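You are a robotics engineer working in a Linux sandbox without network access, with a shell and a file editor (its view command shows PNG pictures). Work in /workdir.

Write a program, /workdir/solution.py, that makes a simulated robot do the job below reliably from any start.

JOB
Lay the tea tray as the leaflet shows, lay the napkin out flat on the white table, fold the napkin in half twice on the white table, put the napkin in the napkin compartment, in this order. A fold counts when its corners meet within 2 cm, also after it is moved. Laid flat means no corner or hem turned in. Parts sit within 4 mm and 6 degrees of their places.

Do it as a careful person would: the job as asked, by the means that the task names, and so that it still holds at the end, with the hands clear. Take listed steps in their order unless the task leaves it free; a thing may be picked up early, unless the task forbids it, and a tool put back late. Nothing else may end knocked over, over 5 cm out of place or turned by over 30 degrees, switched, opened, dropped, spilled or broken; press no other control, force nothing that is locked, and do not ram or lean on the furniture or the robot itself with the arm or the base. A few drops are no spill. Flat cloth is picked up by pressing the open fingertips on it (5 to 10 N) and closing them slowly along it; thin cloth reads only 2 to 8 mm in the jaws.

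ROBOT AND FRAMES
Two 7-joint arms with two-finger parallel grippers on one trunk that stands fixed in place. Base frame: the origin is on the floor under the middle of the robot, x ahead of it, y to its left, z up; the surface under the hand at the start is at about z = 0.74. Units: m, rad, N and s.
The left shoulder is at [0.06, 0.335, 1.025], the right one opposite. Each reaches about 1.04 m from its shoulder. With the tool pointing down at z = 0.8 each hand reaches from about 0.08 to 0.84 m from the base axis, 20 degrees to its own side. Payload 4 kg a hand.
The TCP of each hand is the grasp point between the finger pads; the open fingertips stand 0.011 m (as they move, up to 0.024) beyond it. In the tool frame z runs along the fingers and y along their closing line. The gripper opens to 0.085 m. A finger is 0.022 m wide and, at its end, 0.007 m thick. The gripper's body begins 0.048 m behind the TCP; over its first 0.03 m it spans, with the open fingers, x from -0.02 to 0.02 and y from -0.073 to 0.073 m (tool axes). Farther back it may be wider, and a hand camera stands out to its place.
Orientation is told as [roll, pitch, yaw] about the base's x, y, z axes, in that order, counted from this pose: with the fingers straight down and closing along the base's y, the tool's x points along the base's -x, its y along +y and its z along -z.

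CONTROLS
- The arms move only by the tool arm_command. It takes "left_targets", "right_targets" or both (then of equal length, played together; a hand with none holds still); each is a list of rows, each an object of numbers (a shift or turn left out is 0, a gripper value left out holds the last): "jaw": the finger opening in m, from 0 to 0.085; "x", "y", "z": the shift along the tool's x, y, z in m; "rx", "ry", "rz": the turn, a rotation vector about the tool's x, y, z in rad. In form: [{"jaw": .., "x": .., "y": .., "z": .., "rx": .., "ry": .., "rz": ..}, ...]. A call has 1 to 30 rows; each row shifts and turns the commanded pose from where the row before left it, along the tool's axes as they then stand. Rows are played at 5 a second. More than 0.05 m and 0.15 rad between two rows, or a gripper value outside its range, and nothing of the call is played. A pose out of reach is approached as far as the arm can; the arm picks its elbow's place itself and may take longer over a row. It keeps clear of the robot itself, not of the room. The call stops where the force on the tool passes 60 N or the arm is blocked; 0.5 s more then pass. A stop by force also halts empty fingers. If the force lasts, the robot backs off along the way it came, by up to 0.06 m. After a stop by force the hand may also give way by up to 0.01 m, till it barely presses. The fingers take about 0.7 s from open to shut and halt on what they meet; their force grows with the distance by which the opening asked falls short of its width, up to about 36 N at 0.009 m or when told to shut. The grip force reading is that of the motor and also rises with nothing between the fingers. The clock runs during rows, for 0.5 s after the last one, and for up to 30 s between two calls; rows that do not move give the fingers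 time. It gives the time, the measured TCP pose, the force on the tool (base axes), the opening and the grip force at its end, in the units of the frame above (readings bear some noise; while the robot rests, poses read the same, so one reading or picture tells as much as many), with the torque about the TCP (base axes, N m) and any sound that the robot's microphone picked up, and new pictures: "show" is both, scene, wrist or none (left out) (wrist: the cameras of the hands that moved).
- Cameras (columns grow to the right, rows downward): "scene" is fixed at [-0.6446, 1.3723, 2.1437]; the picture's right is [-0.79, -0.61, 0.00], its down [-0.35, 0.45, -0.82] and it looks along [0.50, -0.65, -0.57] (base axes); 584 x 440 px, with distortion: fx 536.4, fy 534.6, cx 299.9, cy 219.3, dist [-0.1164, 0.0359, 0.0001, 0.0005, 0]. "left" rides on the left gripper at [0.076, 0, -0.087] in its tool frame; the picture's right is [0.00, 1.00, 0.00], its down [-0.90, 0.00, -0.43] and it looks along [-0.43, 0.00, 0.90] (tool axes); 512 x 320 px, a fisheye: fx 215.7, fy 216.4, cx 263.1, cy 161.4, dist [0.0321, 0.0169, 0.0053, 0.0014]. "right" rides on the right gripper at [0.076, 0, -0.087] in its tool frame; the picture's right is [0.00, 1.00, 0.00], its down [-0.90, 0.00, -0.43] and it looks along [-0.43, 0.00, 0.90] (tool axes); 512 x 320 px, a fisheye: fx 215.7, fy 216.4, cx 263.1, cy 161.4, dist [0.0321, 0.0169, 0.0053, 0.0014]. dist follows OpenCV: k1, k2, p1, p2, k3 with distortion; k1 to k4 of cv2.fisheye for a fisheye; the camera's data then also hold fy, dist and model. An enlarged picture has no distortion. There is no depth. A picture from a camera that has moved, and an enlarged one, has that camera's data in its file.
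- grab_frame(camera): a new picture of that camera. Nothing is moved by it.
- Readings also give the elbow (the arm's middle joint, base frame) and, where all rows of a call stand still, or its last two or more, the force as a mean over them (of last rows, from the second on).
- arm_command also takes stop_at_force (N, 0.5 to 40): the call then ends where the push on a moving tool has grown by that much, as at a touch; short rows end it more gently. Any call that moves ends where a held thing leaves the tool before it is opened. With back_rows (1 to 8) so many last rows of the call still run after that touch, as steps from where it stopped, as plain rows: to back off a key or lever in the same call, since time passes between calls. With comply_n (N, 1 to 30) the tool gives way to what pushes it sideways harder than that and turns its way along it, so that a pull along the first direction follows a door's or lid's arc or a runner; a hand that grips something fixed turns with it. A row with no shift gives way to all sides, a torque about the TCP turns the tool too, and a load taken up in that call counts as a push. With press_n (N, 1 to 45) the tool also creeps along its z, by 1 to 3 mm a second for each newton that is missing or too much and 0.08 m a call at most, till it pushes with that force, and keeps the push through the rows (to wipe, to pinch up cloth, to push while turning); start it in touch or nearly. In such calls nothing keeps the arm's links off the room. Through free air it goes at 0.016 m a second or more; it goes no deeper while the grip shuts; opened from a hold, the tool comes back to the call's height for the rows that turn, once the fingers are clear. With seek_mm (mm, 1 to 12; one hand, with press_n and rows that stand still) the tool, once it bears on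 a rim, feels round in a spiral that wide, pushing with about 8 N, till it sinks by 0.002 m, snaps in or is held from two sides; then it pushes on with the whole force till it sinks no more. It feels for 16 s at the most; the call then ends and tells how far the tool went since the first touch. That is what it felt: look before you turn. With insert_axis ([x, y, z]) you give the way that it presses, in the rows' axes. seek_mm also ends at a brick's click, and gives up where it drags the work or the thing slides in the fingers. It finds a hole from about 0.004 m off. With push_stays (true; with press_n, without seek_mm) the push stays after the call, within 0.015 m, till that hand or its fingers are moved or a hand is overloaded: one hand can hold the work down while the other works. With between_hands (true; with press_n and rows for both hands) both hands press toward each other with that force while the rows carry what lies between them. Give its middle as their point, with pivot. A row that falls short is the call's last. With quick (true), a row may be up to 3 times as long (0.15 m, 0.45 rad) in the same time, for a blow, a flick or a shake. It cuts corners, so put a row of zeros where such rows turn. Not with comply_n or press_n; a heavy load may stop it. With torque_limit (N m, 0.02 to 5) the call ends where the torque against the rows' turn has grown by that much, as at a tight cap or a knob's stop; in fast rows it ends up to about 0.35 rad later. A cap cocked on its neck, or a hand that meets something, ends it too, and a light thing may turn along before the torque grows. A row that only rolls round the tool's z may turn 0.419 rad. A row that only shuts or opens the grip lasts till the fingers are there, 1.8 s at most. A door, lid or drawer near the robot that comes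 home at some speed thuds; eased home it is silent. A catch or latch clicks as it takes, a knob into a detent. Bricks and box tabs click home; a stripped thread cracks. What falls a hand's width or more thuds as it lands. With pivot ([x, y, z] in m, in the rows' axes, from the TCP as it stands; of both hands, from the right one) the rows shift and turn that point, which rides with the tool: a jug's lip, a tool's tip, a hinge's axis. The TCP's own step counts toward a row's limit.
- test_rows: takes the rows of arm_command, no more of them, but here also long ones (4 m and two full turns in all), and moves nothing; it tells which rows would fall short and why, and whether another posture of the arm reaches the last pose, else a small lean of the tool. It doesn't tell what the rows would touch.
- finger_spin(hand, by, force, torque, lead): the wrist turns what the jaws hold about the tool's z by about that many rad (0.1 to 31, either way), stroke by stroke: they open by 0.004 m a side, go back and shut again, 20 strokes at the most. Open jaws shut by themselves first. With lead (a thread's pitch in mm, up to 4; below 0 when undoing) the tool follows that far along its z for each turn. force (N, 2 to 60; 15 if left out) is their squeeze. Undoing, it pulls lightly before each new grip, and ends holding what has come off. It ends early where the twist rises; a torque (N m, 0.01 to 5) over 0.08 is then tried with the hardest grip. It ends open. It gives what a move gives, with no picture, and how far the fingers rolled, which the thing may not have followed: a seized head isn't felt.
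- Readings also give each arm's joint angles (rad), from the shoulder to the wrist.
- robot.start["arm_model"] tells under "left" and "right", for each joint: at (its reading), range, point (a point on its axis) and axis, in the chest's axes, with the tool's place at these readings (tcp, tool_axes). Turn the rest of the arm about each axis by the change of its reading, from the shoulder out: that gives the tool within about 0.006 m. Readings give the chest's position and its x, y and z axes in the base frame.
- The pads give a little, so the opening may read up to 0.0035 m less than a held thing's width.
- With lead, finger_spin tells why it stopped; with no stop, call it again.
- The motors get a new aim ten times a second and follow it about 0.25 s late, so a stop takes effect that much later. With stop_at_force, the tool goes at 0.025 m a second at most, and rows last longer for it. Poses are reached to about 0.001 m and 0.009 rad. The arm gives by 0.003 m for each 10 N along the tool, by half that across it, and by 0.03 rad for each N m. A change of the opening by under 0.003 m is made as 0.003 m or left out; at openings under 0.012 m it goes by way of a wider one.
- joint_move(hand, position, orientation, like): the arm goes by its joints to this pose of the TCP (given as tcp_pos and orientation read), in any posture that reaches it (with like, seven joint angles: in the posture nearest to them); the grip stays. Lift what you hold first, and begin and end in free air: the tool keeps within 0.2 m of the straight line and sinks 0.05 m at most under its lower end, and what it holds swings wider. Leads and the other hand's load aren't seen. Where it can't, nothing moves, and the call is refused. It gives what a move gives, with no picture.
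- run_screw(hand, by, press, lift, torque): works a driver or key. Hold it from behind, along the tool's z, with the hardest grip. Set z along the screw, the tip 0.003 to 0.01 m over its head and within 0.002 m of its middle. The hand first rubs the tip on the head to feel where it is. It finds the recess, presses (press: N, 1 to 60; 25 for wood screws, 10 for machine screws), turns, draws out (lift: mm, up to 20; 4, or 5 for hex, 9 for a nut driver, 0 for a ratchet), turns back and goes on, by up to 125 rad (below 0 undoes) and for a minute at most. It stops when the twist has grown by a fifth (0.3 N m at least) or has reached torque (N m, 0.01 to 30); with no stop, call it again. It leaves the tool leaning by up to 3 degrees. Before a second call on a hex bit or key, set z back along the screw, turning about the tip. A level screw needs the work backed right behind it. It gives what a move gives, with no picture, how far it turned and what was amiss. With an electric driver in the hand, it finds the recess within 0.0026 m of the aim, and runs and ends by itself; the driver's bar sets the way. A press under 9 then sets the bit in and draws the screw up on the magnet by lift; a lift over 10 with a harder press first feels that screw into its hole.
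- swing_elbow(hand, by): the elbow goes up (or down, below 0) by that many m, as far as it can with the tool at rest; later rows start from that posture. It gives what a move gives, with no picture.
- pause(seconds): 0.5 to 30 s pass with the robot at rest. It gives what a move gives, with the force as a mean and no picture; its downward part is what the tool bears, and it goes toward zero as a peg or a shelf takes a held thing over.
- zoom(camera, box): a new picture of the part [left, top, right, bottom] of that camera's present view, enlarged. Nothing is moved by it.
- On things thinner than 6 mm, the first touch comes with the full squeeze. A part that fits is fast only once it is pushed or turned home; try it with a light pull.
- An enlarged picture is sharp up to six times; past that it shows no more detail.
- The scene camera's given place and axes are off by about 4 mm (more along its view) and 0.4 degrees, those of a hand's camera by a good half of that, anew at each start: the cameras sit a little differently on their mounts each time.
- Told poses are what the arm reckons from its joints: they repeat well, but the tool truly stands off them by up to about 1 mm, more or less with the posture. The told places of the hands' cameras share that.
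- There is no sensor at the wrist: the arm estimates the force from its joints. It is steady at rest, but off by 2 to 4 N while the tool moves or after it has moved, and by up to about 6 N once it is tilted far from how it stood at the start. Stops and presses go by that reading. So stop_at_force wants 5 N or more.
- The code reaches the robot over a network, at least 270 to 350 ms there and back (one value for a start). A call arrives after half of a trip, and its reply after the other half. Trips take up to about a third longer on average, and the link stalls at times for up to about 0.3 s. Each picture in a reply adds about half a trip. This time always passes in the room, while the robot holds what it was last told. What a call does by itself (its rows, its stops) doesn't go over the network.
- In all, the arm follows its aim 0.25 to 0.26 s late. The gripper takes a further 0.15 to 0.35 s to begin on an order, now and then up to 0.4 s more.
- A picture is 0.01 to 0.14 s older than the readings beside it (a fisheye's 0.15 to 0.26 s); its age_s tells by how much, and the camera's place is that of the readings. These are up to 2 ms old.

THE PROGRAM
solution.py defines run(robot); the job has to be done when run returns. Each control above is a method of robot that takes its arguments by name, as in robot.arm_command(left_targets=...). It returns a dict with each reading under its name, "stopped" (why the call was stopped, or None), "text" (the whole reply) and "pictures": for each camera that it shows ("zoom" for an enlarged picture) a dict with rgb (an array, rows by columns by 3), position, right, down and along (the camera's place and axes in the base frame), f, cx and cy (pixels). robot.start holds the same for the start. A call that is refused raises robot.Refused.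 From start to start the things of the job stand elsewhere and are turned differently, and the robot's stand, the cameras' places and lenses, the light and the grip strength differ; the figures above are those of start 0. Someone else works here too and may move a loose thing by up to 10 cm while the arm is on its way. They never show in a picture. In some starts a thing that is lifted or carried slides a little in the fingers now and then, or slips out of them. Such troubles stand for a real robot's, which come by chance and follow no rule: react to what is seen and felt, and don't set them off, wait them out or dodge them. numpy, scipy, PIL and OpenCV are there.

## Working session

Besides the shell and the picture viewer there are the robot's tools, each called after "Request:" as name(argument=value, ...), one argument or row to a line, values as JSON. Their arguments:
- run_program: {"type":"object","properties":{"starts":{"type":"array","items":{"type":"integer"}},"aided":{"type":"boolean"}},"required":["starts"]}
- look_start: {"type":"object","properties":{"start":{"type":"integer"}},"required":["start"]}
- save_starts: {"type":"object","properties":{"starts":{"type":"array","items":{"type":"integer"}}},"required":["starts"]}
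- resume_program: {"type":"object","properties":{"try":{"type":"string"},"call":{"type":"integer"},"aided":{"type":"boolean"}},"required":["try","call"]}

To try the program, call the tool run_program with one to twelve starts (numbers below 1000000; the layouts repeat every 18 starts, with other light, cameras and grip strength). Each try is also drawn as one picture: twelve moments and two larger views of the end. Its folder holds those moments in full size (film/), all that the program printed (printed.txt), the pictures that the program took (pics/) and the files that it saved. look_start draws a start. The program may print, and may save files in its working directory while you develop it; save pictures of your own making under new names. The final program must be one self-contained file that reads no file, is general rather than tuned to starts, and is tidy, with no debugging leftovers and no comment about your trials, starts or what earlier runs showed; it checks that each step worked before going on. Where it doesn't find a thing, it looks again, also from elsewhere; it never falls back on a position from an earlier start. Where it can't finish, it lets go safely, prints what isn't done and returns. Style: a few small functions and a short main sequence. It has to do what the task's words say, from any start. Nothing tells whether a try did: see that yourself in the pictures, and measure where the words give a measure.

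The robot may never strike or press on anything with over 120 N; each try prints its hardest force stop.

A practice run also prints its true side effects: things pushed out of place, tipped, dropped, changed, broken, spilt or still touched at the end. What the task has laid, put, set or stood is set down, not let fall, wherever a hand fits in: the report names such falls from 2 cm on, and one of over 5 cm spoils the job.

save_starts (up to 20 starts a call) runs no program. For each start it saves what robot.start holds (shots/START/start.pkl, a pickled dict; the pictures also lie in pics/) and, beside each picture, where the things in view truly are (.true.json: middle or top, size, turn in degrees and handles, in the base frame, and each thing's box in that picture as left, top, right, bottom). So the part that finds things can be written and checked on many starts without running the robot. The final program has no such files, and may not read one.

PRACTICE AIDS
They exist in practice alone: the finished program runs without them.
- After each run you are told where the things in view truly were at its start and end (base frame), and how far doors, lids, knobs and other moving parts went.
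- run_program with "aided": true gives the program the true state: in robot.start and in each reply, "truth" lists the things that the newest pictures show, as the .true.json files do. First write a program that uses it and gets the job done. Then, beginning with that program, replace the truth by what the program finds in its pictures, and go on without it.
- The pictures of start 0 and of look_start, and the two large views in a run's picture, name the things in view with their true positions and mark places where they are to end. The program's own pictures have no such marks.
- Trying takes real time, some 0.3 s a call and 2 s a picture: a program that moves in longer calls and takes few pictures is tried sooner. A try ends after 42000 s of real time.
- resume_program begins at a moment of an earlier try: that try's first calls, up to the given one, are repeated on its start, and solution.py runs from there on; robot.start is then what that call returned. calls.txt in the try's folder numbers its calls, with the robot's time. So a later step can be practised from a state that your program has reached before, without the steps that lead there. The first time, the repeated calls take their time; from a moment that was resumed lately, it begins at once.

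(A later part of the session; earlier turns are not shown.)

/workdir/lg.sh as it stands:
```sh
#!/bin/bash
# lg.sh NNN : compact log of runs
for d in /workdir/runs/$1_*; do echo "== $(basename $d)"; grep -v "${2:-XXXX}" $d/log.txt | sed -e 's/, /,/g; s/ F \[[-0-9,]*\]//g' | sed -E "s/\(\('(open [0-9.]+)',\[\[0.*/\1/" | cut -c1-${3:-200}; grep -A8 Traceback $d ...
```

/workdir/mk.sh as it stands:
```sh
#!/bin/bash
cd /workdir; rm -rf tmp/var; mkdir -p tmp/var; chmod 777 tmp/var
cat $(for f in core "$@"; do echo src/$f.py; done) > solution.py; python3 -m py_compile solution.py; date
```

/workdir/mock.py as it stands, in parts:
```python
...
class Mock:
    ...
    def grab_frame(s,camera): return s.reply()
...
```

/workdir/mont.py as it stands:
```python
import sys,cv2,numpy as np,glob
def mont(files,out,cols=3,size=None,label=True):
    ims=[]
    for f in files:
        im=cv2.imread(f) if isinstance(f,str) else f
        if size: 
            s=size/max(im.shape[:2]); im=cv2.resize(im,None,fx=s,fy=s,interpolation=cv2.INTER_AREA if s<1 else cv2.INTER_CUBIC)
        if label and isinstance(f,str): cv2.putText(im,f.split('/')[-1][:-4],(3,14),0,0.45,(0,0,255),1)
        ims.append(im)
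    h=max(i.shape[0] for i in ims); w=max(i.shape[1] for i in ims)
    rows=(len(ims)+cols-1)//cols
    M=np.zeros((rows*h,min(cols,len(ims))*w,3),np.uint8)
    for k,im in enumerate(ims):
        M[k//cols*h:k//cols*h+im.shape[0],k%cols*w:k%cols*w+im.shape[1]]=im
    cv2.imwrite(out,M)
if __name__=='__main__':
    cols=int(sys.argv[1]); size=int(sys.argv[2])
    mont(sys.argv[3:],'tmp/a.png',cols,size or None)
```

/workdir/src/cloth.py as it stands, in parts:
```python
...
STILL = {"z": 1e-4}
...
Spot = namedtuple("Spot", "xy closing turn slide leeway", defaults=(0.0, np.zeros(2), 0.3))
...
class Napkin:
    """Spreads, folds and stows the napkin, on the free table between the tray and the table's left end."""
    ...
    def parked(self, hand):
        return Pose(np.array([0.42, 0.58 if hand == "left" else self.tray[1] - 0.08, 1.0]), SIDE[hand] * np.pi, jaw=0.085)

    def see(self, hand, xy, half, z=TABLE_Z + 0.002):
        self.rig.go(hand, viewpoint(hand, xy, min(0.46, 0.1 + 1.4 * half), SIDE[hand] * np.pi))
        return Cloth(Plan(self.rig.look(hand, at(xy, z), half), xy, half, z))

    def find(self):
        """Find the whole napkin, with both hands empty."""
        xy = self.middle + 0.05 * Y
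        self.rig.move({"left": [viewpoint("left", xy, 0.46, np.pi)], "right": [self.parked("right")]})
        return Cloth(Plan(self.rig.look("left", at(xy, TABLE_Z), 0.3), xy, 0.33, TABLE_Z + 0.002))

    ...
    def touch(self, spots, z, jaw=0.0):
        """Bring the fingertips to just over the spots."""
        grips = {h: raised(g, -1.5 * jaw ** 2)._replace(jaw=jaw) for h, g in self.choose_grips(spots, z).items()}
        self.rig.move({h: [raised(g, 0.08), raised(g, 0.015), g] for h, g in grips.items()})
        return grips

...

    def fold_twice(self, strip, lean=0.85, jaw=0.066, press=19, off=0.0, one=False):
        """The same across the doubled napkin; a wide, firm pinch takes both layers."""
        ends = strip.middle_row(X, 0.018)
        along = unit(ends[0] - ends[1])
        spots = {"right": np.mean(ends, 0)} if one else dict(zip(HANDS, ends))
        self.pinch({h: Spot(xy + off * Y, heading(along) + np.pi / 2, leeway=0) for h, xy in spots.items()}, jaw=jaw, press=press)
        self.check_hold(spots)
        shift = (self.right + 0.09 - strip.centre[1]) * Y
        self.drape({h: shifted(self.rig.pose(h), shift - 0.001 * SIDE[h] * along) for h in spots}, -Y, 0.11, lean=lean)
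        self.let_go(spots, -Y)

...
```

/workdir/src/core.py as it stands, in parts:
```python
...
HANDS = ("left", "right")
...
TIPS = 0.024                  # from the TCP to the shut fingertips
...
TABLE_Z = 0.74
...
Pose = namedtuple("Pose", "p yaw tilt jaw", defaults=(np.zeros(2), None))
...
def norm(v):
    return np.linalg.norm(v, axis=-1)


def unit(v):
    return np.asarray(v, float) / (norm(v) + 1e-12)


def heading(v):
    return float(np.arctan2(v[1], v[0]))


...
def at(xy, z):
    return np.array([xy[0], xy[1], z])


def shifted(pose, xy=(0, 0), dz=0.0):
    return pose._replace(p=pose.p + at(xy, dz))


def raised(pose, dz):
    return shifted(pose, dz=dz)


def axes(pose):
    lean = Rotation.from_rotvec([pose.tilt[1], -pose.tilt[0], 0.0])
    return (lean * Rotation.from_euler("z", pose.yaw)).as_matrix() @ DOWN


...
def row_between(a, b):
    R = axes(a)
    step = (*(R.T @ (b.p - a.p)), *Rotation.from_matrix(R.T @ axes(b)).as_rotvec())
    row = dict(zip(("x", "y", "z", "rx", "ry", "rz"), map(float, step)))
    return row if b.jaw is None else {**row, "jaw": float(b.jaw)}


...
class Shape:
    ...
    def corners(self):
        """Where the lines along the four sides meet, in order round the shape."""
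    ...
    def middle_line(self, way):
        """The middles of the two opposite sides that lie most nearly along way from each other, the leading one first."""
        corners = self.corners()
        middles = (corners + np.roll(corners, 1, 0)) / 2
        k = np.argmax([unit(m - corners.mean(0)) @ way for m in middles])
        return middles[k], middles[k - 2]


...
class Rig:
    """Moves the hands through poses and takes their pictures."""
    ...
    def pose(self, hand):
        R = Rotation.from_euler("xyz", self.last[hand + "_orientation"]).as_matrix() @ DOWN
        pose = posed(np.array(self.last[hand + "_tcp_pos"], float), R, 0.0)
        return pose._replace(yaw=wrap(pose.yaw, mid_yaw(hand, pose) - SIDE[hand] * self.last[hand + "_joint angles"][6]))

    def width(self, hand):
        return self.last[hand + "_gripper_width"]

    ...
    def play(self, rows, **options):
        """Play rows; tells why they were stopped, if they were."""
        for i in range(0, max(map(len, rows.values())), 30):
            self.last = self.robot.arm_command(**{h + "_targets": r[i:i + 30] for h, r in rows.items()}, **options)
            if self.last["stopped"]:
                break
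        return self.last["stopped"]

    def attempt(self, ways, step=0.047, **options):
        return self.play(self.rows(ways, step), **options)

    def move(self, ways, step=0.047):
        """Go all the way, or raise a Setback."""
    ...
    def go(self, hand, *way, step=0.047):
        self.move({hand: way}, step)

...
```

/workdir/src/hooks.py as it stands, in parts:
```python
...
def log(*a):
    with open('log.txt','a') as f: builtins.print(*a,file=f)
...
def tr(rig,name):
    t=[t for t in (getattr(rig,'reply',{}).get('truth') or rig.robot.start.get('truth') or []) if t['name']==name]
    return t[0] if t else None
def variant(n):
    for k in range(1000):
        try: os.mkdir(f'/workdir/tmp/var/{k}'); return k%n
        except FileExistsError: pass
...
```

```bash
cd /workdir && ./lg.sh 040; tail -25 runs/040*/calls.txt
```

```text
== 040_start3
VIEW 0 area 0.98 sides [277,271,270,266] misfit [5,4] open 0.97
DO fold_once real 1271
  pinched t 230.1 real 1368 | l jaw 2.3 p [0.574,0.305,0.791] yaw 90 tilt 0 | r jaw 2.0 p [0.576,0.063,0.791] yaw -90 tilt 0
  corners-hand [[119,-260,-47],[113,7,-41],[-113,13,-50],[-111,-261,-50]]
  corners-hand [[11,-263,-149],[9,8,-144],[-3,16,-146],[3,-258,-149]]
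  laid t 238.1 real 1438 | l jaw 2.3 p [0.574,0.306,0.777] yaw 90 tilt 0 | r jaw 2.0 p [0.576,0.067,0.777] yaw -90 tilt 0
  corners-hand [[-113,-264,-32],[-117,8,-36],[-120,16,-36],[-120,-260,-32]]
VIEW 1 area 0.51 sides [139,279,136,274] misfit [5,4] (('open 0.52 PAIRS',[(2,1,[-3,8]),(3,0,[-6,5])],[0.456,0.18,0.743]),0.754)
STRIP at call
DO fold_twice real 1466
  pinched t 265.2 real 1613 | l jaw 2.7 p [0.572,0.181,0.784] yaw 178 tilt 12 | r jaw 3.1 p [0.467,0.185,0.78] yaw -1 tilt 16
  corners-hand [[-115,-107,-40],[-104,109,-43],[-120,101,-43],[-117,-100,-40]]
  corners-hand [[-105,0,-142],[-102,8,-135],[-109,18,-129],[-106,3,-132]]
  laid t 273.8 real 1696 | l jaw 2.7 p [0.571,0.119,0.777] yaw 184 tilt 48 | r jaw 3.1 p [0.47,0.123,0.778] yaw -8 tilt 50
  corners-hand [[-101,135,-36],[-104,129,-32],[-113,125,-30],[-113,112,-35]]
  REACH right hand out of reach,approached as far as the arm can: row 8 (row 8: the arm would meet the other arm; short by 0.009 m and 0.087 rad)
Traceback (most recent call last):
  File "solution.py", line 791, in run
    rig.go('right',nap.parked('right'))
    ~~~~~~^^^^^^^^^^^^^^^^^^^^^^^^^^^^^
  File "solution.py", line 286, in go
73 207.4 s zoom
74 210.9 s arm_command
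75 212.1 s arm_command
76 212.6 s zoom
77 217.3 s arm_command
78 228.8 s arm_command
79 230.1 s arm_command
80 230.5 s grab_frame
81 233.8 s arm_command
82 234.4 s grab_frame
83 238.1 s arm_command
84 238.5 s grab_frame
85 241.9 s arm_command
86 245.0 s arm_command
87 245.4 s zoom
88 252.3 s arm_command
89 263.6 s arm_command
90 265.2 s arm_command
91 265.6 s grab_frame
92 268.0 s arm_command
93 268.4 s grab_frame
94 273.8 s arm_command
95 274.3 s grab_frame
96 276.5 s arm_command
97 279.4 s arm_command
```

```bash
cd /workdir; ls runs/040_start3/pics | tail -12; ls runs/040_start3/film; P=runs/040_start3/pics; python3 mont.py 3 600 $(ls $P/*_left.png | tail -3)
```

```text
110_left.json
110_left.png
112_left.json
112_left.png
116_zoom.json
116_zoom.png
121_left.json
121_left.png
123_left.json
123_left.png
125_left.json
125_left.png
00_0s.png
01_28s.png
02_44s.png
03_57s.png
04_77s.png
05_97s.png
06_118s.png
07_143s.png
08_176s.png
09_198s.png
10_242s.png
11_280s.png
```

View /workdir/tmp/a.png

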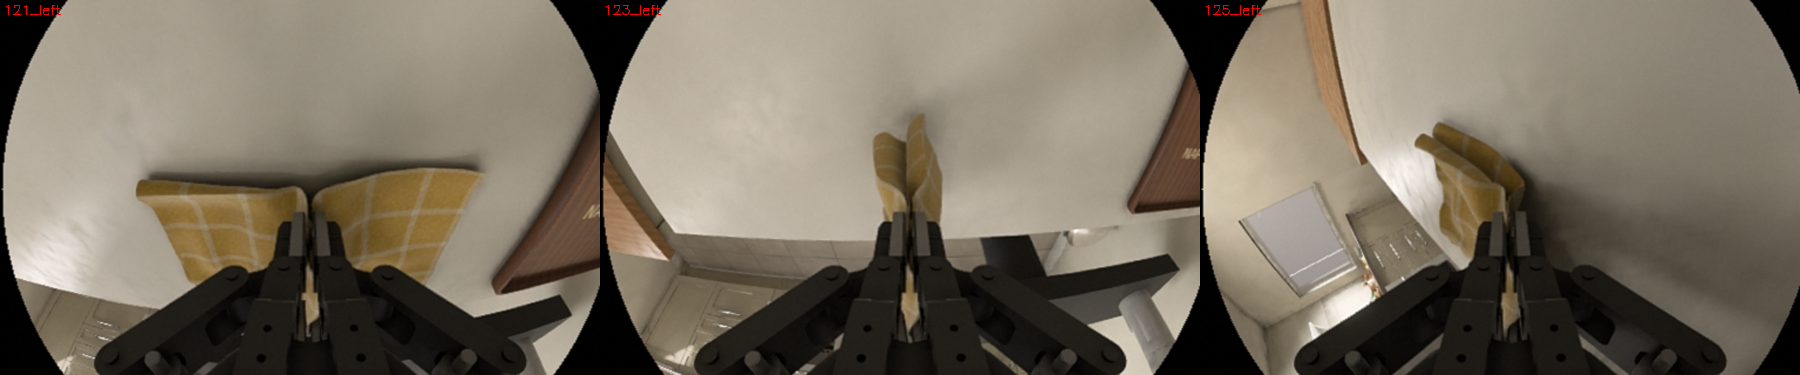

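```bash
cd /workdir && cat > src/f2.py <<'E'
def tipz(rig,h): p=rig.pose(h); return (p.p+TIPS*axes(p)[:,2])[2]-TABLE_Z
def ys(rig,tag,h):
    rig.reply=rig.robot.grab_frame(camera=h); c=np.array(tr(rig,'napkin')['own_corners']); p=rig.pose(h); tip=p.p+TIPS*axes(p)[:,2]
    d=np.round(1000*(c-tip)).astype(int)[[2,1,0,3]]
    log('  ',tag,'ABCD y',d[:,1].tolist(),'x',d[:,0].tolist(),'z',d[:,2].tolist(),'spread %.0f'%(1000*norm(c[:,None]-c[None]).max()),'tip %.0f lean %.0f top %.3f'%(1000*tipz(rig,h),np.degrees(norm(p.tilt)),tr(rig,'napkin')['top_z']),np.round(rig.last[h+'_contact_force']).tolist())
def run(robot):
    v=variant(2)
    rig=Rig(robot); rig.mount['left']=np.array([0.3,0.6,-1.9,-2.1,0.2,0])*1e-3
    nap=Napkin(rig,np.array([0.605,-0.13]))
    strip=nap.find()
    one=v==1
    hands=['right'] if one else list(HANDS); H=hands[0]
    if one: rig.go('left',nap.parked('left'))
    old=nap.let_go
    def lg(*a,**k):
        ys(rig,'laid',H)
        for h_,drag in ((0.011,0.015),(0.006,0.012)):
            rig.attempt({h:[shifted(rig.pose(h),-drag*Y,h_-tipz(rig,h))] for h in hands},step=0.01,stop_at_force=8); ys(rig,'lower',H)
        old(*a,**k); ys(rig,'released',H)
    nap.let_go=lg
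    ch=nap.check_hold
    nap.check_hold=lambda *a: (ch(*a),ys(rig,'hold',H))
    nap.right+=0.02
    nap.fold_twice(strip,one=one)
    rig.move({'right':[nap.parked('right')],'left':[raised(rig.pose('left'),0.1)._replace(tilt=np.zeros(2))]})
    sq=nap.see('left',np.array([strip.centre[0],nap.right+0.13]),0.14)
E
./mk.sh cloth hooks f2
```

```text
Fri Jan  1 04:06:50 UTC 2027
```

Request:
resume_program(
  try="040_start3",
  call=86,
  aided=true,
)

```text
start 3: the program crashed; ended at 296 s after 7 calls; force stops 0; side effects: none; picture: runs/041_start3/film.png
truly, at the start (base frame, m): coaster middle [0.467, -0.528, 0.748], turned -74.0 degrees; teacup middle [0.689, -0.342, 0.773], turned -92.0 degrees; teacup cover middle [0.527, -0.423, 0.753], turned 123.0 degrees; sugar pot middle [0.817, -0.382, 0.761], turned -69.0 degrees; sugar pot lid middle [0.581, -0.314, 0.753], turned 122.0 degrees; creamer middle [0.686, -0.474, 0.766], turned -137.0 degrees; napkin middle [0.533, 0.193, 0.757], its own corners [[0.596, 0.203, 0.741], [0.561, 0.266, 0.755], [0.448, 0.284, 0.744], [0.58, 0.165, 0.741]], 22% lying open; white table top [0.745, 0.07, 0.74], turned 90.0 degrees; napkin compartment top [0.545, -0.13, 0.746], turned -90.0 degrees; tea tray middle [0.605, -0.13, 0.749], turned -90.0 degrees
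truly, at the end (base frame, m): coaster middle [0.467, -0.528, 0.748], turned -74.0 degrees; teacup middle [0.689, -0.342, 0.773], turned -92.0 degrees; teacup cover middle [0.527, -0.423, 0.753], turned 123.0 degrees; sugar pot middle [0.817, -0.382, 0.761], turned -69.0 degrees; sugar pot lid middle [0.581, -0.314, 0.753], turned 122.0 degrees; creamer middle [0.686, -0.474, 0.766], turned -137.0 degrees; napkin middle [0.524, 0.183, 0.746], its own corners [[0.46, 0.074, 0.745], [0.462, 0.281, 0.741], [0.463, 0.29, 0.742], [0.458, 0.084, 0.745]], 40% lying open; white table top [0.745, 0.07, 0.74], turned 90.0 degrees; napkin compartment top [0.545, -0.13, 0.746], turned -90.0 degrees; tea tray middle [0.605, -0.13, 0.749], turned -90.0 degrees; leaflet middle [0.894, -0.096, 0.873], turned -88.0 degrees
Traceback (most recent call last):
  File "solution.py", line 804, in run
    nap.fold_twice(strip,one=one)
    ~~~~~~~~~~~~~~^^^^^^^^^^^^^^^
  File "solution.py", line 737, in g
    r=f(self,*a,**k)
  File "solution.py", line 659, in fold_twice
    self.drape({h: shifted(self.rig.pose(h), shift - 0.001 * SIDE[h] * along) for h in spots}, -Y, 0.11, lean=lean)
    ~~~~~~~~~~^^^^^^^^^^^^^^^^^^^^^^^^^^^^^^^^^^^^^^^^^^^^^^^^^^^^^^^^^^^^^^^^^^^^^^^^^^^^^^^^^^^^^^^^^^^^^^^^^^^^^
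  File "solution.py", line 737, in g
    r=f(self,*a,**k)
  File "solution.py", line 545, in drape
    rig.move({h: [raised(rig.pose(h), 0.4 * length if len(ends) == 2 else length), paths[h][0]] for h in ends})
    ~~~~~~~~^^^^^^^^^^^^^^^^^^^^^^^^^^^^^^^^^^^^^^^^^^^^^^^^^^^^^^^^^^^^^^^^^^^^^^^^^^^^^^^^^^^^^^^^^^^^^^^^^^^
  File "solution.py", line 280, in move
    raise Setback(stopped)
<run_path>.Setback: stopped in row 2 (left hand): the held thing left the tool; the commanded pose is now the measured one
```

Request:
resume_program(
  try="040_start3",
  call=86,
  aided=true,
)

```text
start 3: the program ran to its end; ended at 283 s after 20 calls; force stops 0; side effects: none; picture: runs/042_start3/film.png
truly, at the start (base frame, m): coaster middle [0.467, -0.528, 0.748], turned -74.0 degrees; teacup middle [0.689, -0.342, 0.773], turned -92.0 degrees; teacup cover middle [0.527, -0.423, 0.753], turned 123.0 degrees; sugar pot middle [0.817, -0.382, 0.761], turned -69.0 degrees; sugar pot lid middle [0.581, -0.314, 0.753], turned 122.0 degrees; creamer middle [0.686, -0.474, 0.766], turned -137.0 degrees; napkin middle [0.533, 0.193, 0.757], its own corners [[0.596, 0.203, 0.741], [0.561, 0.266, 0.755], [0.448, 0.284, 0.744], [0.58, 0.165, 0.741]], 22% lying open; white table top [0.745, 0.07, 0.74], turned 90.0 degrees; napkin compartment top [0.545, -0.13, 0.746], turned -90.0 degrees; tea tray middle [0.605, -0.13, 0.749], turned -90.0 degrees
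truly, at the end (base frame, m): coaster middle [0.467, -0.528, 0.748], turned -74.0 degrees; teacup middle [0.689, -0.342, 0.773], turned -92.0 degrees; teacup cover middle [0.527, -0.423, 0.753], turned 123.0 degrees; sugar pot middle [0.817, -0.382, 0.761], turned -69.0 degrees; sugar pot lid middle [0.581, -0.314, 0.753], turned 122.0 degrees; creamer middle [0.686, -0.474, 0.766], turned -137.0 degrees; napkin middle [0.523, 0.177, 0.747], its own corners [[0.462, 0.241, 0.743], [0.474, 0.239, 0.745], [0.458, 0.245, 0.748], [0.48, 0.225, 0.74]], 25% lying open; white table top [0.745, 0.07, 0.74], turned 90.0 degrees; napkin compartment top [0.545, -0.13, 0.746], turned -90.0 degrees; tea tray middle [0.605, -0.13, 0.749], turned -90.0 degrees
```

```bash
cd /workdir && ./lg.sh 041; ./lg.sh 042
```

```text
== 041_start3
VIEW 0 area 0.51 sides [278,137,275,138] misfit [5,4] (('open 0.52 PAIRS',[(2,1,[-3,8]),(3,0,[-6,5])],[0.456,0.18,0.743]),0.754)
DO fold_twice real 258
  STOPPED stopped in row 1 (left hand): the held thing left the tool; the commanded pose is now the measured one
  pinched t 293.9 real 686 | l jaw 66.7 p [0.57,0.183,0.754] yaw 179 tilt 11 | r jaw 71.0 p [0.478,0.185,0.752] yaw -1 tilt 16
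   hold ABCD y [115,106,-113,-104] x [-97,-98,-103,-106] z [12,11,15,15] spread 228 tip -10 lean 11 top 0.776 [-0.0,2.0,1.0]
  STOPPED stopped in row 2 (left hand): the held thing left the tool; the commanded pose is now the measured one
Traceback (most recent call last):
  File "solution.py", line 804, in run
    nap.fold_twice(strip,one=one)
    ~~~~~~~~~~~~~~^^^^^^^^^^^^^^^
  File "solution.py", line 737, in g
== 042_start3
VIEW 0 area 0.51 sides [279,137,274,138] misfit [5,4] (('open 0.52 PAIRS',[(2,1,[-3,8]),(3,0,[-6,5])],[0.456,0.18,0.743]),0.754)
DO fold_twice real 23
  pinched t 260.5 real 124 | r jaw 2.7 p [0.521,0.182,0.778] yaw -181 tilt 0
   hold ABCD y [112,105,-107,-101] x [-61,-62,-60,-66] z [-12,-13,-9,-9] spread 219 tip 14 lean 0 top 0.789 [-0.0,-1.0,-0.0]
   hold ABCD y [9,4,-16,-22] x [-36,-29,-43,-25] z [-118,-117,-117,-124] spread 33 tip 138 lean 24 top 0.914 [-2.0,-4.0,-1.0]
  laid t 267.9 real 223 | r jaw 2.7 p [0.522,0.141,0.776] yaw -181 tilt 48
   laid ABCD y [109,104,103,84] x [-63,-45,-57,-38] z [-16,-17,-19,-20] spread 36 tip 20 lean 48 top 0.779 [-1.0,-5.0,-1.0]
   lower ABCD y [110,106,108,91] x [-65,-48,-59,-42] z [-5,-6,-8,-11] spread 30 tip 11 lean 48 top 0.769 [-1.0,-4.0,-2.0]
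   lower ABCD y [109,106,108,92] x [-66,-49,-61,-43] z [1,-2,-3,-7] spread 30 tip 7 lean 49 top 0.769 [-2.0,-3.0,-1.0]
   released ABCD y [141,135,137,121] x [-65,-49,-61,-43] z [-79,-82,-84,-87] spread 31 tip 87 lean 48 top 0.762 [-2.0,-6.0,-3.0]
VIEW 1 area 0.26 sides [137,138,143,145] misfit [14,12] (('open 0.25 SPREAD 31',[[-6,4],[6,2],[-10,8],[12,-12]],[0.468,0.238,0.744]),0.762)
```

```bash
cd /workdir; P=runs/042_start3/pics; python3 - <<'E'
import glob,cv2,numpy as np,sys
sys.path.insert(0,'.')
from mont import mont
f=sorted(glob.glob('runs/042_start3/pics/*_right.png'))[-6:]
ims=[cv2.resize(cv2.imread(x)[60:260,140:390],None,fx=2.2,fy=2.2,interpolation=cv2.INTER_CUBIC) for x in f]
ims=[np.clip(i*1.4,0,255).astype(np.uint8) for i in ims]
mont(ims[:5]+[cv2.resize(cv2.imread('runs/042_start3/v01.png'),(440,440))],'tmp/a.png',3)
E
```

```text
(no output)
```

View /workdir/tmp/a.png

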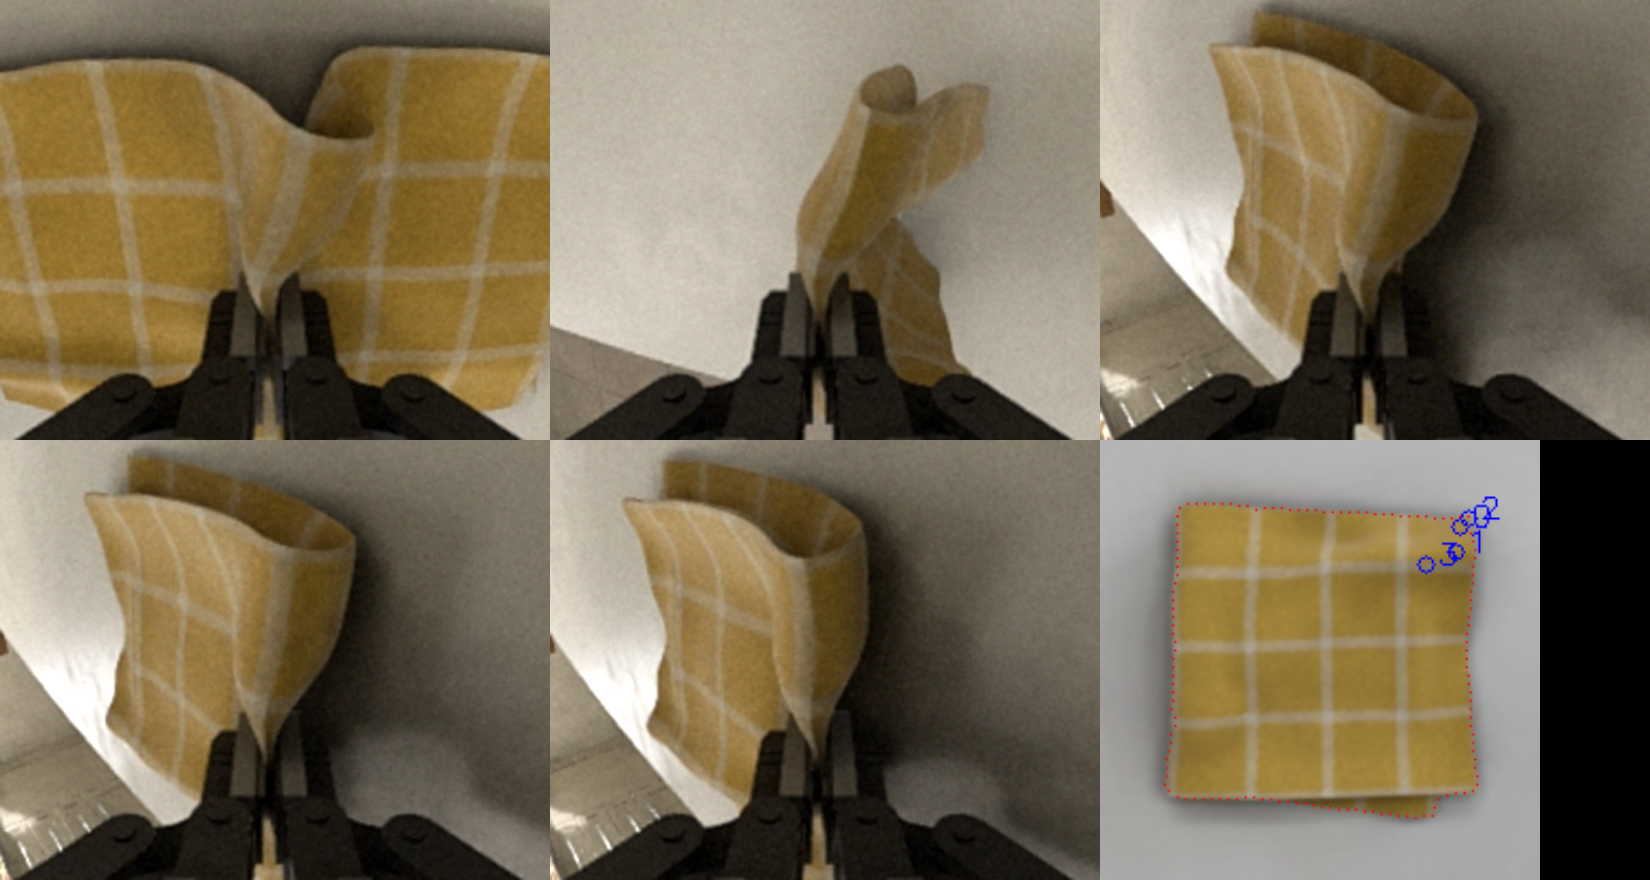

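```bash
cd /workdir && python3 - <<'E'
c=open('src/f2.py').read()
c=c.replace("v=variant(2)","v=variant(3); P=[dict(press=14,jaw=.056),dict(press=11,jaw=.056),dict(press=14,jaw=.044)][v]; log(P)").replace("one=v==1","one=False").replace("nap.fold_twice(strip,one=one)","nap.fold_twice(strip,**P)")
open('src/f2.py','w').write(c)
E
./mk.sh cloth hooks f2
```

```text
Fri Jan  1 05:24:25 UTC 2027
```

Request:
resume_program(
  try="040_start3",
  call=86,
  aided=true,
)

```text
start 3: the program ran to its end; ended at 284 s after 19 calls; force stops 0; side effects: none; picture: runs/043_start3/film.png
truly, at the start (base frame, m): coaster middle [0.467, -0.528, 0.748], turned -74.0 degrees; teacup middle [0.689, -0.342, 0.773], turned -92.0 degrees; teacup cover middle [0.527, -0.423, 0.753], turned 123.0 degrees; sugar pot middle [0.817, -0.382, 0.761], turned -69.0 degrees; sugar pot lid middle [0.581, -0.314, 0.753], turned 122.0 degrees; creamer middle [0.686, -0.474, 0.766], turned -137.0 degrees; napkin middle [0.533, 0.193, 0.757], its own corners [[0.596, 0.203, 0.741], [0.561, 0.266, 0.755], [0.448, 0.284, 0.744], [0.58, 0.165, 0.741]], 22% lying open; white table top [0.745, 0.07, 0.74], turned 90.0 degrees; napkin compartment top [0.545, -0.13, 0.746], turned -90.0 degrees; tea tray middle [0.605, -0.13, 0.749], turned -90.0 degrees
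truly, at the end (base frame, m): coaster middle [0.467, -0.528, 0.748], turned -74.0 degrees; teacup middle [0.689, -0.342, 0.773], turned -92.0 degrees; teacup cover middle [0.527, -0.423, 0.753], turned 123.0 degrees; sugar pot middle [0.817, -0.382, 0.761], turned -69.0 degrees; sugar pot lid middle [0.581, -0.314, 0.753], turned 122.0 degrees; creamer middle [0.686, -0.474, 0.766], turned -137.0 degrees; napkin middle [0.524, 0.184, 0.745], its own corners [[0.473, 0.261, 0.741], [0.465, 0.25, 0.743], [0.462, 0.251, 0.743], [0.464, 0.245, 0.741]], 26% lying open; white table top [0.745, 0.07, 0.74], turned 90.0 degrees; napkin compartment top [0.545, -0.13, 0.746], turned -90.0 degrees; tea tray middle [0.605, -0.13, 0.749], turned -90.0 degrees
```

Request:
resume_program(
  try="040_start3",
  call=86,
  aided=true,
)

```text
start 3: the program ran to its end; ended at 294 s after 19 calls; force stops 0; side effects: none; picture: runs/044_start3/film.png
truly, at the start (base frame, m): coaster middle [0.467, -0.528, 0.748], turned -74.0 degrees; teacup middle [0.689, -0.342, 0.773], turned -92.0 degrees; teacup cover middle [0.527, -0.423, 0.753], turned 123.0 degrees; sugar pot middle [0.817, -0.382, 0.761], turned -69.0 degrees; sugar pot lid middle [0.581, -0.314, 0.753], turned 122.0 degrees; creamer middle [0.686, -0.474, 0.766], turned -137.0 degrees; napkin middle [0.533, 0.193, 0.757], its own corners [[0.596, 0.203, 0.741], [0.561, 0.266, 0.755], [0.448, 0.284, 0.744], [0.58, 0.165, 0.741]], 22% lying open; white table top [0.745, 0.07, 0.74], turned 90.0 degrees; napkin compartment top [0.545, -0.13, 0.746], turned -90.0 degrees; tea tray middle [0.605, -0.13, 0.749], turned -90.0 degrees
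truly, at the end (base frame, m): coaster middle [0.467, -0.528, 0.748], turned -74.0 degrees; teacup middle [0.689, -0.342, 0.773], turned -92.0 degrees; teacup cover middle [0.527, -0.423, 0.753], turned 123.0 degrees; sugar pot middle [0.817, -0.382, 0.761], turned -69.0 degrees; sugar pot lid middle [0.581, -0.314, 0.753], turned 122.0 degrees; creamer middle [0.686, -0.474, 0.766], turned -137.0 degrees; napkin middle [0.521, 0.183, 0.744], its own corners [[0.462, 0.26, 0.741], [0.46, 0.246, 0.746], [0.458, 0.249, 0.747], [0.456, 0.243, 0.742]], 26% lying open; white table top [0.745, 0.07, 0.74], turned 90.0 degrees; napkin compartment top [0.545, -0.13, 0.746], turned -90.0 degrees; tea tray middle [0.605, -0.13, 0.749], turned -90.0 degrees
```

Request:
resume_program(
  try="040_start3",
  call=86,
  aided=true,
)

```text
start 3: the program ran to its end; ended at 290 s after 19 calls; force stops 0; side effects: none; picture: runs/045_start3/film.png
truly, at the start (base frame, m): coaster middle [0.467, -0.528, 0.748], turned -74.0 degrees; teacup middle [0.689, -0.342, 0.773], turned -92.0 degrees; teacup cover middle [0.527, -0.423, 0.753], turned 123.0 degrees; sugar pot middle [0.817, -0.382, 0.761], turned -69.0 degrees; sugar pot lid middle [0.581, -0.314, 0.753], turned 122.0 degrees; creamer middle [0.686, -0.474, 0.766], turned -137.0 degrees; napkin middle [0.533, 0.193, 0.757], its own corners [[0.596, 0.203, 0.741], [0.561, 0.266, 0.755], [0.448, 0.284, 0.744], [0.58, 0.165, 0.741]], 22% lying open; white table top [0.745, 0.07, 0.74], turned 90.0 degrees; napkin compartment top [0.545, -0.13, 0.746], turned -90.0 degrees; tea tray middle [0.605, -0.13, 0.749], turned -90.0 degrees
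truly, at the end (base frame, m): coaster middle [0.467, -0.528, 0.748], turned -74.0 degrees; teacup middle [0.689, -0.342, 0.773], turned -92.0 degrees; teacup cover middle [0.527, -0.423, 0.753], turned 123.0 degrees; sugar pot middle [0.817, -0.382, 0.761], turned -69.0 degrees; sugar pot lid middle [0.581, -0.314, 0.753], turned 122.0 degrees; creamer middle [0.686, -0.474, 0.766], turned -137.0 degrees; napkin middle [0.528, 0.203, 0.746], its own corners [[0.488, 0.244, 0.741], [0.51, 0.294, 0.745], [0.456, 0.261, 0.743], [0.458, 0.257, 0.742]], 29% lying open; white table top [0.745, 0.07, 0.74], turned 90.0 degrees; napkin compartment top [0.545, -0.13, 0.746], turned -90.0 degrees; tea tray middle [0.605, -0.13, 0.749], turned -90.0 degrees
```

```bash
cd /workdir; for r in 043 044 045; do ./lg.sh $r 'VIEW 0\|DO fold'; done
```

```text
== 043_start3
{'press': 14,'jaw': 0.056}
  pinched t 260.4 real 94 | l jaw 2.7 p [0.574,0.184,0.787] yaw 179 tilt 12 | r jaw 10.5 p [0.466,0.184,0.785] yaw -1 tilt 16
   hold ABCD y [110,103,-118,-110] x [-111,-110,-105,-109] z [-21,-22,-18,-18] spread 228 tip 23 lean 12 top 0.788 [1.0,1.0,0.0]
   hold ABCD y [15,-10,-15,-11] x [-102,-105,-103,-112] z [-114,-113,-126,-111] spread 32 tip 137 lean 12 top 0.901 [1.0,4.0,-1.0]
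  laid t 267.8 real 209 | l jaw 2.7 p [0.574,0.142,0.776] yaw 185 tilt 50 | r jaw 10.5 p [0.466,0.143,0.776] yaw -8 tilt 50
   laid ABCD y [112,112,123,101] x [-109,-105,-98,-109] z [-17,-19,-20,-20] spread 25 tip 21 lean 50 top 0.777 [-1.0,3.0,2.0]
   lower ABCD y [115,115,126,109] x [-108,-105,-98,-107] z [-6,-7,-9,-9] spread 19 tip 10 lean 48 top 0.767 [0.0,2.0,2.0]
   lower ABCD y [118,118,129,113] x [-107,-104,-96,-105] z [-2,-3,-5,-4] spread 18 tip 6 lean 47 top 0.766 [-0.0,1.0,4.0]
   released ABCD y [145,144,155,139] x [-114,-111,-103,-112] z [-84,-84,-86,-86] spread 18 tip 87 lean 45 top 0.763 [-2.0,1.0,1.0]
VIEW 1 area 0.27 sides [146,139,135,143] misfit [9,7] (('open 0.26 SPREAD 18',[[7,9],[-1,-2],[-4,-1],[-2,-7]],[0.466,0.252,0.742]),0.763)
== 044_start3
{'press': 11,'jaw': 0.056}
  pinched t 267.7 real 145 | l jaw 2.7 p [0.575,0.184,0.79] yaw 180 tilt 12 | r jaw 2.7 p [0.466,0.184,0.788] yaw -1 tilt 16
   hold ABCD y [104,99,-112,-104] x [-115,-111,-108,-113] z [-26,-26,-21,-22] spread 216 tip 27 lean 12 top 0.792 [-1.0,1.0,1.0]
   hold ABCD y [24,26,-3,-2] x [-106,-101,-106,-114] z [-107,-103,-124,-106] spread 36 tip 136 lean 12 top 0.903 [0.0,2.0,2.0]
  laid t 276.7 real 223 | l jaw 2.7 p [0.574,0.143,0.777] yaw 185 tilt 49 | r jaw 2.7 p [0.467,0.144,0.776] yaw -8 tilt 50
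   laid ABCD y [111,108,117,97] x [-112,-109,-110,-116] z [-16,-17,-21,-21] spread 21 tip 22 lean 49 top 0.777 [-2.0,2.0,0.0]
   lower ABCD y [112,109,122,104] x [-113,-110,-109,-115] z [-4,-5,-9,-8] spread 19 tip 10 lean 48 top 0.767 [0.0,2.0,2.0]
   lower ABCD y [113,110,124,107] x [-112,-110,-108,-114] z [1,0,-5,-4] spread 18 tip 6 lean 47 top 0.763 [-0.0,1.0,1.0]
   released ABCD y [142,139,153,136] x [-119,-117,-115,-121] z [-80,-81,-86,-85] spread 18 tip 87 lean 45 top 0.759 [2.0,2.0,-1.0]
VIEW 1 area 0.27 sides [148,139,137,139] misfit [7,3] (('open 0.26 SPREAD 18',[[3,11],[1,-4],[-1,-1],[-3,-7]],[0.459,0.25,0.744]),0.759)
== 045_start3
{'press': 14,'jaw': 0.044}
  pinched t 266.8 real 118 | l jaw 2.3 p [0.575,0.184,0.787] yaw 179 tilt 12 | r jaw 2.0 p [0.466,0.184,0.787] yaw -1 tilt 16
   hold ABCD y [115,114,-129,-120] x [-123,-116,-106,-110] z [-23,-23,-19,-19] spread 245 tip 24 lean 12 top 0.781 [1.0,0.0,-2.0]
   hold ABCD y [27,30,-39,0] x [-109,-65,-88,-103] z [-120,-136,-136,-121] spread 73 tip 137 lean 12 top 0.892 [-2.0,2.0,-0.0]
  laid t 274.1 real 171 | l jaw 2.3 p [0.574,0.143,0.776] yaw 185 tilt 50 | r jaw 2.0 p [0.466,0.144,0.776] yaw -8 tilt 50
   laid ABCD y [120,152,102,112] x [-115,-64,-85,-114] z [-18,-19,-19,-19] spread 64 tip 20 lean 50 top 0.770 [-0.0,1.0,1.0]
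   lower ABCD y [123,156,107,119] x [-113,-60,-82,-112] z [-7,-3,-9,-8] spread 64 tip 10 lean 49 top 0.771 [1.0,1.0,0.0]
   lower ABCD y [123,157,108,120] x [-113,-60,-82,-112] z [-3,1,-6,-4] spread 64 tip 7 lean 48 top 0.774 [-2.0,1.0,3.0]
   released ABCD y [153,186,136,149] x [-121,-67,-89,-119] z [-84,-82,-86,-85] spread 64 tip 87 lean 45 top 0.771 [0.0,2.0,-0.0]
VIEW 1 area 0.29 sides [160,142,160,139] misfit [18,18] (('open 0.29 SPREAD 64',[[10,-20],[32,30],[-22,-3],[-20,-7]],[0.478,0.264,0.743]),0.771)
```

```bash
cd /workdir; cat > src/ys.py <<'E'
def tipz(rig,h): p=rig.pose(h); return (p.p+TIPS*axes(p)[:,2])[2]-TABLE_Z
def ys(rig,tag,h,order=[2,1,0,3]):
    rig.reply=rig.robot.grab_frame(camera=h); n=tr(rig,'napkin')
    if not n: return log('  ',tag,'unseen')
    c=np.array(n['own_corners']); p=rig.pose(h)
    d=np.round(1000*(c-at(c[order[3]],TABLE_Z))).astype(int)[order]
    log('  ',tag,'ABCD y',d[:,1].tolist(),'x',d[:,0].tolist(),'z',d[:,2].tolist(),'D',c[order[3]][:2].tolist(),'spread %.0f'%(1000*norm(c[:,None]-c[None]).max()),'tip %.0f jaw %.1f top %.3f'%(1000*tipz(rig,h),1000*rig.width(h),n['top_z']))
E
cat > src/f3.py <<'E'
def run(robot):
    rig=Rig(robot); rig.mount['left']=np.array([0.3,0.6,-1.9,-2.1,0.2,0])*1e-3
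    nap=Napkin(rig,np.array([0.605,-0.13]))
    sq=nap.see('left',np.array([0.52,0.185]),0.14)
    cs=sq.corners(); corner=cs[np.argmax(cs@[-1,1])]
    edge=sq.inside[abs(sq.inside[:,0]-corner[0]-0.012)<0.012][:,1].max()
    log('corner',corner,edge)
    start=np.array([corner[0]+0.013,edge+0.008+0.008])
    g=nap.touch({'left':Spot(start,np.pi/2,leeway=0)},TABLE_Z+0.0015)['left']
    rig.play({'left':[STILL]*4},press_n=3); ys(rig,'down','left')
    for d in (0.014,0.006):
        rig.play({'left':[row_between(g,shifted(g,-d/4*Y))]*4},press_n=3); ys(rig,'pushed','left')
    p=rig.pose('left'); rig.go('left',shifted(p,0.015*Y,0.004),shifted(p,0.015*Y,0.08)); ys(rig,'left it','left')
    sq=nap.see('left',np.array([0.52,0.185]),0.14)
    rig.go('left',nap.parked('left'))
    crease,hem=sq.middle_line(-Y); inward=unit(hem-crease); jaw=0.036
    spot=Spot(crease+(0.025-jaw/2)*inward,heading(inward),np.pi/2-heading(inward),leeway=0)
    g=nap.touch({'right':spot},TABLE_Z+0.004,jaw)['right']; ys(rig,'over','right')
    give=float(axes(g)[:2,1]@inward)*jaw/16
    rig.play({'right':[STILL]*4+[{**STILL,'jaw':float(j),'y':give} for j in np.linspace(jaw,0,9)[1:]]+[STILL]*2},press_n=4); ys(rig,'gripped','right')
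    rig.attempt({'right':[raised(rig.pose('right'),0.02)]}); ys(rig,'lifted','right')
    place=nap.tray+[-0.06,-0.05]
    stops=[(spot.xy-0.03*Y,0.026),((place[0],nap.tray[1]+0.15),0.026),(place+0.05*Y,0.026),(place+0.01*Y,0.011),(place,0.011)]
    for k,(xy,up) in enumerate(stops):
        rig.go('right',Pose(at(xy,TABLE_Z+TIPS+up),g.yaw+spot.turn),step=0.015)
        if k in (1,2,4): ys(rig,'slid','right')
    p=shifted(rig.pose('right'),-0.015*Y)._replace(jaw=0.03)
    rig.go('right',p,p,step=0.005); ys(rig,'opened','right')
    rig.go('right',raised(p,0.08)); ys(rig,'released','right')
    nap.see('right',nap.tray-0.06*X,0.17)
E
./mk.sh cloth hooks ys f3; tail -2 runs/044_start3/calls.txt
```

```text
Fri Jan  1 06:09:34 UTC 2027
104 293.7 s arm_command
105 294.0 s zoom
```

Request:
resume_program(
  try="044_start3",
  call=104,
  aided=true,
)

```text
start 3: the program crashed; ended at 317 s after 15 calls; force stops 0; side effects: none; picture: runs/046_start3/film.png
truly, at the start (base frame, m): coaster middle [0.467, -0.528, 0.748], turned -74.0 degrees; teacup middle [0.689, -0.342, 0.773], turned -92.0 degrees; teacup cover middle [0.527, -0.423, 0.753], turned 123.0 degrees; sugar pot middle [0.817, -0.382, 0.761], turned -69.0 degrees; sugar pot lid middle [0.581, -0.314, 0.753], turned 122.0 degrees; creamer middle [0.686, -0.474, 0.766], turned -137.0 degrees; napkin middle [0.533, 0.193, 0.757], its own corners [[0.596, 0.203, 0.741], [0.561, 0.266, 0.755], [0.448, 0.284, 0.744], [0.58, 0.165, 0.741]], 22% lying open; white table top [0.745, 0.07, 0.74], turned 90.0 degrees; napkin compartment top [0.545, -0.13, 0.746], turned -90.0 degrees; tea tray middle [0.605, -0.13, 0.749], turned -90.0 degrees
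truly, at the end (base frame, m): coaster middle [0.467, -0.528, 0.748], turned -74.0 degrees; teacup middle [0.689, -0.342, 0.773], turned -92.0 degrees; teacup cover middle [0.527, -0.423, 0.753], turned 123.0 degrees; sugar pot middle [0.817, -0.382, 0.761], turned -69.0 degrees; sugar pot lid middle [0.581, -0.314, 0.753], turned 122.0 degrees; creamer middle [0.686, -0.474, 0.766], turned -137.0 degrees; napkin middle [0.521, 0.182, 0.744], its own corners [[0.462, 0.254, 0.741], [0.46, 0.243, 0.749], [0.457, 0.245, 0.75], [0.456, 0.241, 0.742]], 26% lying open; white table top [0.745, 0.07, 0.74], turned 90.0 degrees; napkin compartment top [0.545, -0.13, 0.746], turned -90.0 degrees; tea tray middle [0.605, -0.13, 0.749], turned -90.0 degrees; leaflet middle [0.894, -0.096, 0.873], turned -88.0 degrees
Traceback (most recent call last):
  File "solution.py", line 805, in run
    g=nap.touch({'right':spot},TABLE_Z+0.004,jaw)['right']; ys(rig,'over','right')
      ~~~~~~~~~^^^^^^^^^^^^^^^^^^^^^^^^^^^^^^^^^^
  File "solution.py", line 502, in touch
    self.rig.move({h: [raised(g, 0.08), raised(g, 0.015), g] for h, g in grips.items()})
    ~~~~~~~~~~~~~^^^^^^^^^^^^^^^^^^^^^^^^^^^^^^^^^^^^^^^^^^^^^^^^^^^^^^^^^^^^^^^^^^^^^^^
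  File "solution.py", line 283, in move
    raise Setback(f"the {hand} hand did not get to its place")
<run_path>.Setback: the right hand did not get to its place
```

```bash
cd /workdir; ./lg.sh 046; R=runs/046_start3; python3 - <<'E'
import glob,cv2,numpy as np,sys
sys.path.insert(0,'.')
from mont import mont
f=sorted(glob.glob('runs/046_start3/pics/*_right.png'))[-8:]
ims=[np.clip(cv2.resize(cv2.imread(x)[60:260,160:370],None,fx=1.6,fy=1.6,interpolation=cv2.INTER_CUBIC)*1.4,0,255).astype(np.uint8) for x in f]
mont([ims[k] for k in (0,1,2,4,5,7)]+[cv2.resize(cv2.imread(f'runs/046_start3/v0{k}.png'),(320,320)) for k in range(3)],'tmp/a.png',5)
E
```

```text
== 046_start3
VIEW 0 area 0.27 sides [147,139,138,139] misfit [7,4] (('open 0.26 SPREAD 18',[[3,11],[1,-4],[-1,-1],[-3,-7]],[0.459,0.25,0.744]),0.759)
corner [0.45666389 0.25753485] 0.259
   down ABCD y [6,3,17,0] x [2,4,6,0] z [7,6,1,2] D [0.456,0.243] spread 18 tip -0 jaw 0.0 top 0.759
   pushed ABCD y [6,4,13,0] x [2,4,6,0] z [10,8,1,3] D [0.456,0.242] spread 14 tip -0 jaw 0.0 top 0.759
   pushed ABCD y [0,0,6,0] x [2,5,6,0] z [10,10,0,2] D [0.456,0.241] spread 12 tip -0 jaw 0.0 top 0.760
   left it ABCD y [4,2,13,0] x [1,4,6,0] z [10,9,1,2] D [0.456,0.241] spread 14 tip 79 jaw 0.0 top 0.760
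VIEW 1 area 0.26 sides [145,138,138,138] misfit [6,3] (('open 0.26 SPREAD 14',[[3,8],[1,-3],[-2,-1],[-3,-5]],[0.459,0.246,0.746]),0.76)
  REACH right hand out of reach,approached as far as the arm can: row 7 (row 7: joint 7 at its end (1 is at the shoulder); short by 0.045 m and 0.0 rad)
Traceback (most recent call last):
  File "solution.py", line 805, in run
    g=nap.touch({'right':spot},TABLE_Z+0.004,jaw)['right']; ys(rig,'over','right')
      ~~~~~~~~~^^^^^^^^^^^^^^^^^^^^^^^^^^^^^^^^^^
  File "solution.py", line 502, in touchTraceback (most recent call last):
  File "<stdin>", line 6, in <module>
IndexError: list index out of range
```

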